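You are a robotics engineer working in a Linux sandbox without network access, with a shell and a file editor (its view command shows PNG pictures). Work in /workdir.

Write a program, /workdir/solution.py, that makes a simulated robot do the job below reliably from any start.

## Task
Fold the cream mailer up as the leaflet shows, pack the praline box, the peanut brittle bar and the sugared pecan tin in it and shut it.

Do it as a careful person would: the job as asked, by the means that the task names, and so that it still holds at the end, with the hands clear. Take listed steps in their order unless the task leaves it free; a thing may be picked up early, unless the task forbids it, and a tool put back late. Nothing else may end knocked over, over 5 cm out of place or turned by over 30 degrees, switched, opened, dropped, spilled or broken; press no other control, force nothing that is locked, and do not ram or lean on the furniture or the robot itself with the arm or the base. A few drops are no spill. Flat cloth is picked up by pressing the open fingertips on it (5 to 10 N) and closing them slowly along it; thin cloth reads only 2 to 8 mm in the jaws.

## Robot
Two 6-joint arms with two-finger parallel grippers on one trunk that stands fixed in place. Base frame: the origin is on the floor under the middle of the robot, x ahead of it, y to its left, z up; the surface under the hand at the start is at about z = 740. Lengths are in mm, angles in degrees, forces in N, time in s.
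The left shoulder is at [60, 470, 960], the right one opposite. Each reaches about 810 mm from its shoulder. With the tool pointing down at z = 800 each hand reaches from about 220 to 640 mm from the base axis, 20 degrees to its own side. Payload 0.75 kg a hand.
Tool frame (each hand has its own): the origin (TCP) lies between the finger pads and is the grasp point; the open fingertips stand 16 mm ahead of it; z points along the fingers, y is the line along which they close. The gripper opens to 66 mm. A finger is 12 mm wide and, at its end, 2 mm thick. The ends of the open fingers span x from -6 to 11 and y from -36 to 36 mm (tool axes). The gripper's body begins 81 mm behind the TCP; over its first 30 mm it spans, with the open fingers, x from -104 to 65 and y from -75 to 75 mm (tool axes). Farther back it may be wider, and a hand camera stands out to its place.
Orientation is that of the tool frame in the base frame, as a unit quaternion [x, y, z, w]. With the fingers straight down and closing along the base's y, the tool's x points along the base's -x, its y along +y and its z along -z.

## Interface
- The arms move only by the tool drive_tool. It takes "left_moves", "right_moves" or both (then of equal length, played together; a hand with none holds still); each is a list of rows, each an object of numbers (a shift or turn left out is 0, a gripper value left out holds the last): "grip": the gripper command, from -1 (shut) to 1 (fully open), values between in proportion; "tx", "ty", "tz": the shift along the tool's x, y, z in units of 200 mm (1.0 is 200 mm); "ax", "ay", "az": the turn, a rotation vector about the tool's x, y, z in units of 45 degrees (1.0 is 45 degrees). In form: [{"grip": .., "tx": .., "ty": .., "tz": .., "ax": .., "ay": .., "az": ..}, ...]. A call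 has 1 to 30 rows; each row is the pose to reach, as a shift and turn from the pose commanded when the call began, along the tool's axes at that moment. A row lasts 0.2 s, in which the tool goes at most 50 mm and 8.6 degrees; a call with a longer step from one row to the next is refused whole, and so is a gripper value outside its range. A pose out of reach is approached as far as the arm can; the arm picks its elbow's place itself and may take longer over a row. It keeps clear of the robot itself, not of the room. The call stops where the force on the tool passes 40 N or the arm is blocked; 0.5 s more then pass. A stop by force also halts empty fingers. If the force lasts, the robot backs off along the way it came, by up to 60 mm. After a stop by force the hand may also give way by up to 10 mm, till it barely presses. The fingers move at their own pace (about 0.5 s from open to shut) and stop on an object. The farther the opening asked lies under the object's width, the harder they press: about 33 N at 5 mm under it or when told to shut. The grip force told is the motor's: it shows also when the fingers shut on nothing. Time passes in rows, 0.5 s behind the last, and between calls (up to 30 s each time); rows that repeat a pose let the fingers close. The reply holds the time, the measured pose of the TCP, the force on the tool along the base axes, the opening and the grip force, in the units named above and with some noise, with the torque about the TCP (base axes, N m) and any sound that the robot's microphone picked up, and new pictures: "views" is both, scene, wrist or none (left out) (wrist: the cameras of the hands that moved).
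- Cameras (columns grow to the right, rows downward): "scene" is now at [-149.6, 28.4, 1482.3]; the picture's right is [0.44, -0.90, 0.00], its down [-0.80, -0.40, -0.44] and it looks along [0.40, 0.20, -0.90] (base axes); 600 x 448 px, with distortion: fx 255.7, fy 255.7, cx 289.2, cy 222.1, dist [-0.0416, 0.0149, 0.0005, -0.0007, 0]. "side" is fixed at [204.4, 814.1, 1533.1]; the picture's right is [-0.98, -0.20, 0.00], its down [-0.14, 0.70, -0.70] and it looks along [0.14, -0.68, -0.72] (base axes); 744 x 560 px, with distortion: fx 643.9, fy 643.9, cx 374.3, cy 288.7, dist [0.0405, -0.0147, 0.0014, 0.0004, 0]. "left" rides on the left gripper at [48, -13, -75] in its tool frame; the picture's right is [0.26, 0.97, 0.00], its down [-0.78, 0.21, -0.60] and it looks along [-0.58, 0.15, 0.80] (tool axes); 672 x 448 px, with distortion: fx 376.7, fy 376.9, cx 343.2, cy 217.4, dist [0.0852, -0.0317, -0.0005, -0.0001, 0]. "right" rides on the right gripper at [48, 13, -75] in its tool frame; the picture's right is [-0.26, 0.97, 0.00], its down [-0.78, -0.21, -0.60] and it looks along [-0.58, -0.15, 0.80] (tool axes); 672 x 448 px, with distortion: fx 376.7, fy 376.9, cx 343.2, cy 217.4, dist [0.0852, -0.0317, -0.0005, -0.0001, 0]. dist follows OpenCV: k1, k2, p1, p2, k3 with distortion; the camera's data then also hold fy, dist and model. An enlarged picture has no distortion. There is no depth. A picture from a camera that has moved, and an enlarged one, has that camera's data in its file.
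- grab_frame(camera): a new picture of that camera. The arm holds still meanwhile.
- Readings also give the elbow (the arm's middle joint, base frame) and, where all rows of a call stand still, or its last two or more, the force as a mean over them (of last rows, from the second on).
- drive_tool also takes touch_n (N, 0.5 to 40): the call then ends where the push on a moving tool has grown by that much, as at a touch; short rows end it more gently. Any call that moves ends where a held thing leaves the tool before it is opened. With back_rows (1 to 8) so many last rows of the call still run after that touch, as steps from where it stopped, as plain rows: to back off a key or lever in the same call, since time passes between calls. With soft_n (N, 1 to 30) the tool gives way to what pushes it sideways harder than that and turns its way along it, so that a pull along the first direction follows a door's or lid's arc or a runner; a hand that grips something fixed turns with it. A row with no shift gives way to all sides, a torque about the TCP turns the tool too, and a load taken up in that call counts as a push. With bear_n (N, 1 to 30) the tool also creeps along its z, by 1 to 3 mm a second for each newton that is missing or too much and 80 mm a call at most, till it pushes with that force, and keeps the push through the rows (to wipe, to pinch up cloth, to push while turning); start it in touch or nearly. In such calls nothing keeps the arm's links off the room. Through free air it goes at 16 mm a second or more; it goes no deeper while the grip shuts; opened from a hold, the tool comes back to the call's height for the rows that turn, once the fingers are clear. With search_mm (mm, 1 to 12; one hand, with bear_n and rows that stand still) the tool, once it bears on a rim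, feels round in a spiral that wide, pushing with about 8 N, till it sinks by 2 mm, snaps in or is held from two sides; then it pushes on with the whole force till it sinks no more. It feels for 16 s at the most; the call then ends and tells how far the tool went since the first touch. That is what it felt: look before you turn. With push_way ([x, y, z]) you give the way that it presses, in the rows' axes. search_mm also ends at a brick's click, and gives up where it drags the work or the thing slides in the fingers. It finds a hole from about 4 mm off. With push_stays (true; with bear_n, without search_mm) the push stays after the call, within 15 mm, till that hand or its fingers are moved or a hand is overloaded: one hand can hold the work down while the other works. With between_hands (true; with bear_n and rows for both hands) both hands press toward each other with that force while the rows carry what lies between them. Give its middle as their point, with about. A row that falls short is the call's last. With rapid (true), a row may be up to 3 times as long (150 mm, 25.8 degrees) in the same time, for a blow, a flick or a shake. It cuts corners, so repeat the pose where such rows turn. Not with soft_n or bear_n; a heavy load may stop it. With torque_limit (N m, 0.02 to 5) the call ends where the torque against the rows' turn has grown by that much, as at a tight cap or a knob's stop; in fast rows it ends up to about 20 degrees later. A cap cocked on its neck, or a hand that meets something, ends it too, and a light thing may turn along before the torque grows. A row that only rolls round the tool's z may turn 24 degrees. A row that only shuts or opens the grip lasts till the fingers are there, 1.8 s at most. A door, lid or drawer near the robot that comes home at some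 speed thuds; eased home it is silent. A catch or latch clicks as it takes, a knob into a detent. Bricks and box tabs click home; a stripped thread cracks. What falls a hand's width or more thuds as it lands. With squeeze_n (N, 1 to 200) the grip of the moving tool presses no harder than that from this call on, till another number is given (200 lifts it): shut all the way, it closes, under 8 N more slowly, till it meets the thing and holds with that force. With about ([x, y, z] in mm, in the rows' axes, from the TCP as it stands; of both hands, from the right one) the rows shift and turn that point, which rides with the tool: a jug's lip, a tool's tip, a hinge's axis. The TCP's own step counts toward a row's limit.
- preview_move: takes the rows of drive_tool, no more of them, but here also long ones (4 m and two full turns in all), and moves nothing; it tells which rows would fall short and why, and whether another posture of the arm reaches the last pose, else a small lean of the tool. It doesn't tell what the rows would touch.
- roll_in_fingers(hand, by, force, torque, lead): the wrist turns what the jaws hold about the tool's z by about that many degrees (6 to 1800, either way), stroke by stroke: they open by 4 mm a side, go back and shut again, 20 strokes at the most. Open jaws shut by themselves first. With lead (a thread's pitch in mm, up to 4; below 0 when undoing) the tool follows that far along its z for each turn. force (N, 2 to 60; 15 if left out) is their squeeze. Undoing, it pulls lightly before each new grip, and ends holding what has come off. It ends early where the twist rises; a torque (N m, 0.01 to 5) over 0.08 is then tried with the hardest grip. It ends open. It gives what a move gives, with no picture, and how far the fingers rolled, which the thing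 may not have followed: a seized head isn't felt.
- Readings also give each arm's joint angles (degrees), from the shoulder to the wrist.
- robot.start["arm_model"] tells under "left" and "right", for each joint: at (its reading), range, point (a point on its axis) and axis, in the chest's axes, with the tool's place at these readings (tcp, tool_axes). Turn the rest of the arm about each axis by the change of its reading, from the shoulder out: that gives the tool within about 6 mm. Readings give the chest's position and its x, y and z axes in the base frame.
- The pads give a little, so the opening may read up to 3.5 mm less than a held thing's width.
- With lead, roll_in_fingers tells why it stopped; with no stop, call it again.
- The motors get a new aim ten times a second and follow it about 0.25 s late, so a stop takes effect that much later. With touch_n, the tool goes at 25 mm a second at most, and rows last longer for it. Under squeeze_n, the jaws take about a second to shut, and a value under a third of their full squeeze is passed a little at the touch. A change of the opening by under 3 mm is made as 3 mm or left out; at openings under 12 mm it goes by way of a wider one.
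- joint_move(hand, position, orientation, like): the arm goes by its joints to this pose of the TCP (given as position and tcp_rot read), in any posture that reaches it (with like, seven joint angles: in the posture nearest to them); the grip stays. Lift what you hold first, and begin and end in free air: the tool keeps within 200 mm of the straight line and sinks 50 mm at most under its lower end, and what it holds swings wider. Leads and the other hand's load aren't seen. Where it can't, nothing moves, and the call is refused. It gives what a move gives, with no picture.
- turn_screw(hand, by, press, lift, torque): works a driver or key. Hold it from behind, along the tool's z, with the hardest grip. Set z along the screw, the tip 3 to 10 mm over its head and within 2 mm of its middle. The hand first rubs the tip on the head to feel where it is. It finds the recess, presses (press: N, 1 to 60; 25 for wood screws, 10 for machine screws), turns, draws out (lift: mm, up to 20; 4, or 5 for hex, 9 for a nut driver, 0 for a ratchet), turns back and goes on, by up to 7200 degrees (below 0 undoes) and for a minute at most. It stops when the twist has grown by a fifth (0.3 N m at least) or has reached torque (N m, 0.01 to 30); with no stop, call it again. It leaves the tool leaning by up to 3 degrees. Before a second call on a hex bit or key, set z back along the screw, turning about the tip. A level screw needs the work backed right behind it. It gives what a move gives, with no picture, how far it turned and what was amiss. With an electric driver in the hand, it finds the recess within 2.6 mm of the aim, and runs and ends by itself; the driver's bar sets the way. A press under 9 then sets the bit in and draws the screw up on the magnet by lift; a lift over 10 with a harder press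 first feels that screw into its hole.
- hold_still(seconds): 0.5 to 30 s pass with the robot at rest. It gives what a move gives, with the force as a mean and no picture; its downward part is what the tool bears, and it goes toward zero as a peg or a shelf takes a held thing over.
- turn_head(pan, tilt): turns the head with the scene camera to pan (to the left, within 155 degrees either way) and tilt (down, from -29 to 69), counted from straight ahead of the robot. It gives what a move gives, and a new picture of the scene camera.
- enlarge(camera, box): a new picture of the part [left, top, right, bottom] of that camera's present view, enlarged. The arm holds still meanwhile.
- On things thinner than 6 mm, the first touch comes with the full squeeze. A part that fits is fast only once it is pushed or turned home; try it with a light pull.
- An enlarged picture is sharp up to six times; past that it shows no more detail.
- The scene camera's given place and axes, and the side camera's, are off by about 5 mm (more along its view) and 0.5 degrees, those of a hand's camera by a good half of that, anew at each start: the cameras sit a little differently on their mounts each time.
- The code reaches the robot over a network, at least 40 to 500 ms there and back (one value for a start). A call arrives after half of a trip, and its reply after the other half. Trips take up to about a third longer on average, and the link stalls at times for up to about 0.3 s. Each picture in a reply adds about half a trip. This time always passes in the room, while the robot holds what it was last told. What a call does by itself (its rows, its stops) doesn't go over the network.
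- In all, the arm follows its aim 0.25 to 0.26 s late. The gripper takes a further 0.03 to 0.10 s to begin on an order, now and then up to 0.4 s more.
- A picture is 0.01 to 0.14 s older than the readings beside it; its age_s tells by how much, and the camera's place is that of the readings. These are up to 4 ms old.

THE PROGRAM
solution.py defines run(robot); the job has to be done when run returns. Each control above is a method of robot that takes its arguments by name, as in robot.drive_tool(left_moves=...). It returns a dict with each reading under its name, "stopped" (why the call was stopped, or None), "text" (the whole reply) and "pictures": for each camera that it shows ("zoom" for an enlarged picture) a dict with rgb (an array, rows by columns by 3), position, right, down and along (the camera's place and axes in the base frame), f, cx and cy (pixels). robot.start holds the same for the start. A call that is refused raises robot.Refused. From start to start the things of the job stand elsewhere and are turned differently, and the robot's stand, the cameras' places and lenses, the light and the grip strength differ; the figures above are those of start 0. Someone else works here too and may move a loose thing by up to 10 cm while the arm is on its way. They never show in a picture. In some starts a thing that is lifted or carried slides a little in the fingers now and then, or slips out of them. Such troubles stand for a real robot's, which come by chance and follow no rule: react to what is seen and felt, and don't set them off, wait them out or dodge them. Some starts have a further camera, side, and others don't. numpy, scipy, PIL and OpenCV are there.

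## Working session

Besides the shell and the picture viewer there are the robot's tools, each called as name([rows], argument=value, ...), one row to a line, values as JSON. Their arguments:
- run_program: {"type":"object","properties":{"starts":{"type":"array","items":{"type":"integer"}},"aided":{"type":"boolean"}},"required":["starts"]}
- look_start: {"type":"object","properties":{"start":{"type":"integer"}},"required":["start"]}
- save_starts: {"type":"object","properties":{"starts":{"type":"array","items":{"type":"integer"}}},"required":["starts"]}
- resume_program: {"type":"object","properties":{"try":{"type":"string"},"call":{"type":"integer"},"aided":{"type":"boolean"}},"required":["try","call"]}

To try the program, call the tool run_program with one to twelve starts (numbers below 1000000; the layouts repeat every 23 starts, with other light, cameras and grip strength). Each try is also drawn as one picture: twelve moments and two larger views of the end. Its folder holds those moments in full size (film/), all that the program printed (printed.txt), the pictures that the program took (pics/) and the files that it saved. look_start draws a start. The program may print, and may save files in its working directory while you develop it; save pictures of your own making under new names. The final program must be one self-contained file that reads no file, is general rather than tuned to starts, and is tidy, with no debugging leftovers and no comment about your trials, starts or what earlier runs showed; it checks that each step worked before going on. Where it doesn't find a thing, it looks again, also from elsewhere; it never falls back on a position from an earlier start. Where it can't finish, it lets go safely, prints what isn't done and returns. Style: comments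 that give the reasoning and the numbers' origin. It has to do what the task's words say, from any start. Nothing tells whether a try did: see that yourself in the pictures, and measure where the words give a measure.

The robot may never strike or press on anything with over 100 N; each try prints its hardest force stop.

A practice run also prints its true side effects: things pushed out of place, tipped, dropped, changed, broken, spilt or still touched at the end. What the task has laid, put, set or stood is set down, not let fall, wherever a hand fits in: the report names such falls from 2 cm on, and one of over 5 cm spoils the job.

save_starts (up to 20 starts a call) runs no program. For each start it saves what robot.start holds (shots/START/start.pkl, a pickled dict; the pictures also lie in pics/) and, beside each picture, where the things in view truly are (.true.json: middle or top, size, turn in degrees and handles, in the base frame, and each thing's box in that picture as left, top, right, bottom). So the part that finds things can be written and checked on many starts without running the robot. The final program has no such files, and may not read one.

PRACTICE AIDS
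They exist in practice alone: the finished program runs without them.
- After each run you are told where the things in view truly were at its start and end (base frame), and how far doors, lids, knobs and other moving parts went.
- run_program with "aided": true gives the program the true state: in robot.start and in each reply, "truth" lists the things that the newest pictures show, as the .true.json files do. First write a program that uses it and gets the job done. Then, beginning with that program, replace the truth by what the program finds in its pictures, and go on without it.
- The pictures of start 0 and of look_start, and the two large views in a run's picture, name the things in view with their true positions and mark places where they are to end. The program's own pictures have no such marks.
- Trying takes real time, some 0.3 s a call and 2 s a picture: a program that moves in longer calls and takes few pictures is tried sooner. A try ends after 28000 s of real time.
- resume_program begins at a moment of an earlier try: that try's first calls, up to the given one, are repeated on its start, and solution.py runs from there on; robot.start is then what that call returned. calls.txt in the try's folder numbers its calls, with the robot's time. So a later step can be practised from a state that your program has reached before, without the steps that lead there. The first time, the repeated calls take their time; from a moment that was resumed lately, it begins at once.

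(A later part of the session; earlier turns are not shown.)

```bash
cd /workdir && ls && wc -l src/*.py && cat mk.sh
```

```text
__pycache__
dry.py
exp
mk.sh
old
pics
runs
sheet.py
shots
solution.py
src
start0
tmp
   335 src/a_motion.py
    91 src/b_mailer.py
   475 src/c_vision.py
    47 src/chk.py
   154 src/d_eyes.py
    96 src/dev0.py
   368 src/e_place.py
   362 src/f_fold.py
   216 src/g_shut.py
   108 src/h_run.py
   137 src/z_dev.py
  2389 total
#!/bin/bash
# mk.sh final | mk.sh 'python lines for the dev build'
cd /workdir; cat src/[a-h]_*.py > tmp/v.py
if [ "$1" = final ]; then cp tmp/v.py solution.py; else (cat tmp/v.py src/z_dev.py; echo "RESUME=None"; echo "$1") > solution.py; fi
python -m py_compile solution.py
```

```bash
cd /workdir && cat src/a_motion.py src/b_mailer.py
```

```text
import re
from collections import namedtuple
from contextlib import suppress

import cv2
import numpy as np
from scipy.optimize import least_squares
from scipy.spatial.transform import Rotation

HANDS = ("left", "right")
# +1 for the right arm; also the side of the mailer (its x) that the hand works on.
SIDE = {"left": -1, "right": 1}
OTHER = {"left": "right", "right": "left"}
X, Y, Z = np.eye(3)


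class Trouble(Exception):
    """A step did not work out."""


# ------------------------------------------------------------------ geometry

def unit(v):
    v = np.asarray(v, float)
    return v / np.linalg.norm(v)


def sin(a):
    return np.sin(np.radians(a))


def cos(a):
    return np.cos(np.radians(a))


def wrap(a, period=360):
    return (a + period / 2) % period - period / 2


def bearing(v):
    return np.degrees(np.arctan2(v[1], v[0]))


def rot(v):
    return cv2.Rodrigues(np.radians(np.asarray(v, float)))[0]


def rotvec(R):
    return Rotation.from_matrix(R).as_rotvec(degrees=True)


def rot_z(a):
    c, s = cos(a), sin(a)
    return np.array([[c, -s, 0], [s, c, 0], [0, 0, 1]])


def rot_y(a):
    c, s = cos(a), sin(a)
    return np.array([[c, 0, s], [0, 1, 0], [-s, 0, c]])


def axes(z, y, camera=None):
    """The tool's axes with the fingers along z, closing as nearly along y as they can.

    Of the two ways to do so, that with the hand camera toward `camera` is taken.
    """
    z = unit(z)
    y = unit(y - z * np.dot(y, z))
    if camera is not None and np.cross(y, z) @ camera < 0:
        y = -y
    return np.c_[np.cross(y, z), y, z]


# ------------------------------------------------------------------ the arms

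TIP = np.array([4.0, 0.0, 15.0])        # middle of the fingertips' ends, from the TCP
UPPER_ARM = np.array([59.55, 0.0, 300.0])   # links as arm_model gives them
FOREARM = 300.0
HAND = TIP + [0, 0, 199.74]
JOINT_LOW = np.array([-170, -100, 22, -174, 8, -172])
JOINT_HIGH = np.array([170, 69.3, 172, 174, 123, 172])
# Degrees by which each joint gives way to 1 N m of push and of the arm's own weight,
# from readings against commands.
GIVE = np.array([0.38, 0.22, 0.25, 0.9, 0.45, 2.3])
SAG = np.array([0.25, 0.15, 0.165, 0.9, 0.55, 0.5])


def block(x, y, z):
    return np.stack(np.meshgrid(np.linspace(*x, 3), np.linspace(*y, 7), np.linspace(*z, 3)), -1).reshape(-1, 3)


# The gripper's rail, its camera and the bracket opposite, and the open fingers; from the fingertips.
HAND_BODY = np.vstack([block((-23, 15), (-75, 75), (-121, -94)), block((34, 61), (-25, 25), (-112, -87)),
                       block((-116, -41), (-22, 22), (-155, -115))])
FINGERS = np.vstack([block((-6, 6), (-35, 35), (-6, 0)), block((-20, 15), (-52, 52), (-70, -35))])


def shoulder(hand):
    return np.array([60.0, -470.0 * SIDE[hand], 960.0])


def chain(hand, q):
    """Fingertip point, tool axes, and a point on and the direction of each joint's axis."""
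    m = SIDE[hand]
    waist = rot_z(m * q[0])
    fore = waist @ rot_y(q[1] + q[2])
    rolled = fore @ rot_z(m * q[3])
    R = rolled @ rot_y(q[4]) @ rot_z(m * q[5])
    root = shoulder(hand)
    elbow = root + waist @ rot_y(q[1]) @ UPPER_ARM
    wrist = elbow + FOREARM * fore[:, 2]
    points = np.array([root, root, elbow, wrist, wrist, wrist])
    ways = np.array([m * Z, waist[:, 1], waist[:, 1], m * fore[:, 2], rolled[:, 1], m * R[:, 2]])
    return wrist + R @ HAND, R, points, ways


def forward(hand, q):
    return chain(hand, q)[:2]


def inverse(hand, p, R):
    """Joint angles for a fingertip pose, elbow up and wrist bent forward."""
    m = SIDE[hand]
    w = p - R @ HAND - shoulder(hand)
    upper = np.linalg.norm(UPPER_ARM)
    crank = np.arctan2(UPPER_ARM[0], UPPER_ARM[2])
    bend = np.arccos(np.clip((w @ w - upper ** 2 - FOREARM ** 2) / (2 * upper * FOREARM), -1, 1))
    lean = (np.arctan2(np.hypot(w[0], w[1]), w[2])
            - np.arctan2(FOREARM * np.sin(bend), upper + FOREARM * np.cos(bend)))
    yaw = np.arctan2(w[1], w[0])
    W = (rot_z(np.degrees(yaw)) @ rot_y(np.degrees(lean + bend))).T @ R
    return np.degrees([m * yaw, lean - crank, bend + crank, m * np.arctan2(W[1, 2], W[0, 2]),
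                       np.arccos(np.clip(W[2, 2], -1, 1)), m * np.arctan2(W[2, 1], -W[2, 0])])


def joint_room(q):
    """Degrees left to the nearest joint limit (a stretched elbow is one); below 0 out of reach."""
    return min((q - JOINT_LOW).min(), (JOINT_HIGH - q).min())


def joint_loads(hand, q, push):
    """Torques (N m) of the arm's weight, and those needed to push with the fingertips."""
    p, R, points, ways = chain(hand, q)
    root, elbow, wrist = points[1:4]
    weight = np.zeros(6)
    # Masses (kg) and their places are fitted to the sag that the readings show.
    for joints, mass, at in ((2, 0.8, root + 0.62 * (elbow - root)),
                             (3, 0.9, elbow + 0.63 * (wrist - elbow)),
                             (6, 0.75, wrist + R @ [-15, 0, 70])):
        weight[:joints] += (np.cross(at - points, -9.81e-3 * mass * Z) * ways).sum(1)[:joints]
    return weight, (np.cross(p - points, push) * ways).sum(1) / 1000


class Way:
    """A point on a hand's way. What is left out stays as it was, but for push (N), which ends.

    step is the length of a row; on a loose way the hand's roll may lag where its joint ends.
    """

    def __init__(self, p=None, R=None, width=None, push=(0, 0, 0), step=24, loose=False):
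        self.loose = loose
        self.p = None if p is None else np.array(p, float)
        self.R, self.width, self.step = R, width, step
        self.push = np.array(push, float)


class Arm:
    """Turns true fingertip poses into the commands that bring the soft arm there."""

    def __init__(self, hand, reading):
        self.hand = hand
        self.zero = np.zeros(6)             # true joint angles minus those read
        self.shift = np.zeros(3)            # what is then still missing to the true fingertips
        self.width = reading[hand + "_width"]
        self.restart(reading)

    def read(self, reading):
        R = Rotation.from_quat(reading[self.hand + "_tcp_rot"]).as_matrix()
        return reading[self.hand + "_position"] + R @ TIP, R

    def true(self, reading):
        return self.pose(inverse(self.hand, *self.read(reading)))

    def pose(self, q):
        p, R = forward(self.hand, q + self.zero)
        return p + self.shift, R

    def joints(self, p, R, like=None, loose=False):
        """With `like`, the last joint stays on that posture's side of its stop, and short of it."""
        q = inverse(self.hand, p - self.shift, R) - self.zero
        roll = wrap(q[5]) if like is None else like[5] + wrap(q[5] - like[5])
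        q[5] = np.clip(roll, JOINT_LOW[5] + 0.5, JOINT_HIGH[5] - 0.5)
        if abs(q[5] - roll) > 16 and not loose:
            q[5] = roll
        return q

    def restart(self, reading):
        """After a stop the robot takes the measured pose for the commanded one."""
        self.sent = self.read(reading)
        self.q = inverse(self.hand, *self.sent)
        self.lead, self.push = np.zeros(6), np.zeros(3)

    @property
    def aim(self):
        return self.pose(self.q)

    def command(self, q, lead, push):
        """The pose to ask for: ahead by the sag, by the friction and by what the push needs."""
        weight, pushing = joint_loads(self.hand, q, push)
        friction = np.array([0.27, 0.25, 0.3, 0.1, 0.06, 0.3]) + [0, 0.06, 0.07, 0, 0, 0] * abs(weight)
        return forward(self.hand, q + GIVE * pushing - SAG * weight + friction * lead)

    def plan(self, ways):
        """One state for each row: joints, friction lead, push, opening and the pose to ask for."""
        (p, R), q, lead, push, width = self.aim, self.q, self.lead, self.push, self.width
        rows = []
        for way in ways:
            shift = np.zeros(3) if way.p is None else way.p - p
            turn = np.zeros(3) if way.R is None else rotvec(R.T @ way.R)
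            width = width if way.width is None else way.width
            n = int(max(np.linalg.norm(shift) / way.step, np.linalg.norm(turn) / 5.5,
                        np.linalg.norm(way.push - push) / 6) - 1e-3) + 1
            times = np.arange(1, n + 1.0)
            if np.linalg.norm(shift) > 13 * n:
                # From speed the soft joints overshoot by millimetres and stick there: ease off.
                times = np.r_[times[:-1], n - 0.4, n - 0.12, n]
            for t in times / n:
                new = self.joints(p + t * shift, R @ rot(t * turn), q, way.loose)
                if joint_room(new) < min(0, joint_room(q)) or abs(new - q).max() > 45:
                    raise Trouble(f"the {self.hand} arm does not reach {np.round(p + t * shift)}, joints {np.round(new)}")
                now = push + t * (way.push - push)
                # A joint that turns back by 0.2 degrees is led through its friction band;
                # at rest against something the friction fades.
                resting = way.p is None and way.R is None and now.any()
                lead, q = np.clip(lead + (new - q) / 0.1, -1, 1) * (not resting), new
                rows.append((q, lead, now, width, self.command(q, lead, now)))
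            p, R, push = p + shift, R @ rot(turn), way.push
        return rows

    def paced(self, states):
        """The states, with more between them where a step would pass a row's limits."""
        rows, (p, R) = [], self.sent
        for *state, (end, facing) in states:
            turn = rotvec(R.T @ facing)
            parts = int(max(np.linalg.norm(end - facing @ TIP - p + R @ TIP) / 45, np.linalg.norm(turn) / 8)) + 1
            rows += [(*state, (p + u * (end - p), R @ rot(u * turn))) for u in np.arange(1, parts + 1) / parts]
            p, R = end, facing
        return rows

    def reaches(self, *ways):
        try:
            return bool(self.plan(ways))
        except Trouble:
            return False

    def as_row(self, state):
        (p0, R0), (p, R) = self.sent, state[4]
        shift = R0.T @ (p - R @ TIP - p0 + R0 @ TIP) / 200
        values = [*shift, *rotvec(R0.T @ R) / 45, np.clip(state[3] / 33 - 1, -1, 1)]
        return dict(zip(("tx", "ty", "tz", "ax", "ay", "az", "grip"), map(float, values)))


class Rig:
    """Both arms and the newest reading."""

    def __init__(self, robot):
        self.robot = robot
        self.reading = robot.start
        self.clicks = 0
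        self.carried = None
        self.arm = {hand: Arm(hand, robot.start) for hand in HANDS}

    def call(self, name, **arguments):
        try:
            reply = getattr(self.robot, name)(**arguments)
        except self.robot.Refused as why:
            raise Trouble(f"{name} was refused: {why}")
        self.clicks += bool(re.search(r"heard:.*click", reply["text"]))
        # A reply that is only a picture has no readings; the last ones then stand.
        self.reading = {**self.reading, **reply}
        return self.reading

    def where(self, hand):
        return self.arm[hand].true(self.reading)

    def bodies(self, hand):
        """Points whose hulls hold the hand and the forearm."""
        p, R = self.where(hand)
        elbow, wrist = chain(hand, inverse(hand, p, R))[2][2:4]
        cube = block((-45, 45), (-45, 45), (-45, 45))
        return np.vstack([np.vstack([HAND_BODY, FINGERS]) @ R.T + p, wrist + cube]), np.vstack([wrist + cube, elbow + cube])

    def jump(self, hand, p, R, like=None):
        """By the joints, through free air. It also makes the commanded pose known again."""
        arm = self.arm[hand]
        q = arm.joints(np.asarray(p, float), R, like, True)
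        lead = np.clip((q - inverse(hand, *arm.read(self.reading))) / 0.5, -1, 1)
        p, R = arm.command(q, lead, np.zeros(3))
        stop = self.call("joint_move", hand=hand, position=(p - R @ TIP).tolist(),
                         orientation=Rotation.from_matrix(R).as_quat().tolist(),
                         like=np.insert(q, 2, 0).tolist())["stopped"]
        if stop:
            arm.restart(self.reading)
            raise Trouble("the arm was stopped: " + stop)
        arm.q, arm.lead, arm.push, arm.sent = q, lead, np.zeros(3), (p, R)

    def move(self, hand, *ways, **options):
        self.move_both({hand: ways}, **options)

    def move_both(self, ways, **options):
        plans = {hand: self.arm[hand].plan(way) for hand, way in ways.items()}
        for _ in range(12):
            plans = {hand: self.arm[hand].paced(plan) for hand, plan in plans.items()}
            count = max(map(len, plans.values()))
            plans = {hand: plan + plan[-1:] * (count - len(plan)) for hand, plan in plans.items()}
            rows = {hand + "_moves": list(map(self.arm[hand].as_row, plan[:30])) for hand, plan in plans.items()}
            # A row that falls short would end the call without a word.
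            verdict = self.call("preview_move", **rows)["text"]
            if "fall short" in verdict:
                raise Trouble(verdict)
            stop = self.call("drive_tool", **rows, **options)["stopped"]
            row = re.search(r"row (\d+)", stop or "")
            done = min(int(row[1]) if row else 30, count)
            for hand, plan in plans.items():
                arm = self.arm[hand]
                arm.q, arm.lead, arm.push, arm.width, arm.sent = plan[done - 1]
                if stop:
                    arm.restart(self.reading)
            # Card that yields between the fingers is reported as lost; the way then goes on.
            if stop and (self.carried or "left the tool" not in stop):
                raise Trouble("the arm was " + stop)
            if done == count and not stop:
                return
            plans = {hand: plan[min(done, count - 1):] for hand, plan in plans.items()}
        raise Trouble("the arm is stopped again and again")


# ------------------------------------------------------------------ the mailer
# Its frame: the middle of the floor panel's underside; x along the long side, y toward the
# lid, z up. All outlines are measured from pictures of the flat blank.

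CARD = 3.0


def mirrored(half):
    return half + [(-x, y) for x, y in half[::-1]]


def make_panels():
    """name: (parent, a point of the crease, its axis, outline when flat). Parents come first."""
    panels = {
        "floor": (None, (0, 0), X, mirrored([(93.3, -44), (93.3, 44)])),
        "front": ("floor", (0, -44), -X, mirrored(
            [(0, -95.3), (5.5, -96.7), (9.7, -100.8), (11.2, -106.2), (89.8, -106.2), (89.8, -44)])),
        "back": ("floor", (0, 44), X, mirrored([(89.8, 44), (89.8, 107)])),
        "lid": ("back", (0, 107), X, mirrored([(82.1, 107), (82.1, 191.6)])),
        "tuck": ("lid", (0, 191.6), X, mirrored(
            [(76.8, 191.6), (76.9, 226), (75.4, 234.6), (70.5, 242), (63, 246.7), (54.5, 248.1)])),
    }
    ear = [(89.8, 47), (124.7, 47.2), (128.5, 51), (128.5, 88.7), (104, 103.3), (89.8, 104.4)]
    sides = {
        "outer": ("floor", 93.3, [(93.3, -44), (97, -45.1), (155.4, -45.1), (155.4, 45.1), (97, 45.1), (93.3, 44)]),
        "top": ("outer", 156.4, [(155.4, -40.8), (163.1, -40.8), (163.1, 40.8), (155.4, 40.8)]),
        "inner": ("top", 163.1, [(163.1, -40.8), (222.1, -37.7), (222.1, -10), (224.5, -8),
                                 (224.5, 8), (222.1, 10), (222.1, 37.7), (163.1, 40.8)]),
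        "front ear": ("front", 89.8, [(x, -y) for x, y in ear]),
        "back ear": ("back", 89.8, ear),
        "wing": ("lid", 82.1, [(82.1, 109.8), (91, 111), (100, 114.2), (109, 119.5), (118, 126.8),
                               (126.5, 135.6), (134.8, 146), (134.8, 165.9), (82.1, 184.6)]),
    }
    for hand, side in SIDE.items():
        for name, (parent, x, outline) in sides.items():
            parent = f"{hand} {parent}" if parent in sides else parent
            panels[f"{hand} {name}"] = (parent, (side * x, 0), -side * Y, [(side * u, v) for u, v in outline])
    return {name: (parent, np.array([*point, CARD / 2]), axis, np.array(outline, float))
            for name, (parent, point, axis, outline) in panels.items()}


PANELS = make_panels()
CREASES = list(PANELS)[1:]


class Mailer:
    """Where the mailer stands with its floor down, and how far each crease is folded (90 is square).

    While it is tipped, the heavy lid lies flat and the floor is raised instead.
    """

    def __init__(self, origin, R, angles=None, tipped=False):
        self.origin, self.R, self.tipped = np.array(origin, float), R, tipped
        self.angles = {**dict.fromkeys(CREASES, 0.0), **(angles or {})}

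    def folded(self, angles, tipped=False):
        return Mailer(self.origin, self.R, {**self.angles, **angles}, tipped)

    def moved(self, shift, turn):
        return Mailer(self.origin + [shift[0], shift[1], 0], rot_z(turn) @ self.R, self.angles, self.tipped)

    @property
    def tilt(self):
        return self.angles["back"] * self.tipped

    def at(self, *p):
        return self.origin + self.R @ np.array(p, float)

    def local(self, p):
        return (p - self.origin) @ self.R

    @property
    def yaw(self):
        return np.degrees(np.arctan2(self.R[1, 0], self.R[0, 0]))

    def frames(self):
        """For each panel (R, t): a point p of the flat blank now lies at R p + t."""
        floor, hinge = self.R @ rot(-self.tilt * X), PANELS["back"][1]
        frames = {"floor": (floor, self.at(*hinge) - floor @ hinge)}
        for name in CREASES:
            parent, point, axis, _ = PANELS[name]
            R, t = frames[parent]
            turned = R @ rot(axis * self.angles[name])
            frames[name] = (turned, t + R @ point - turned @ point)
        return frames

    def on(self, name, *p):
        R, t = self.frames()[name]
        return R @ np.array(p, float) + t
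```

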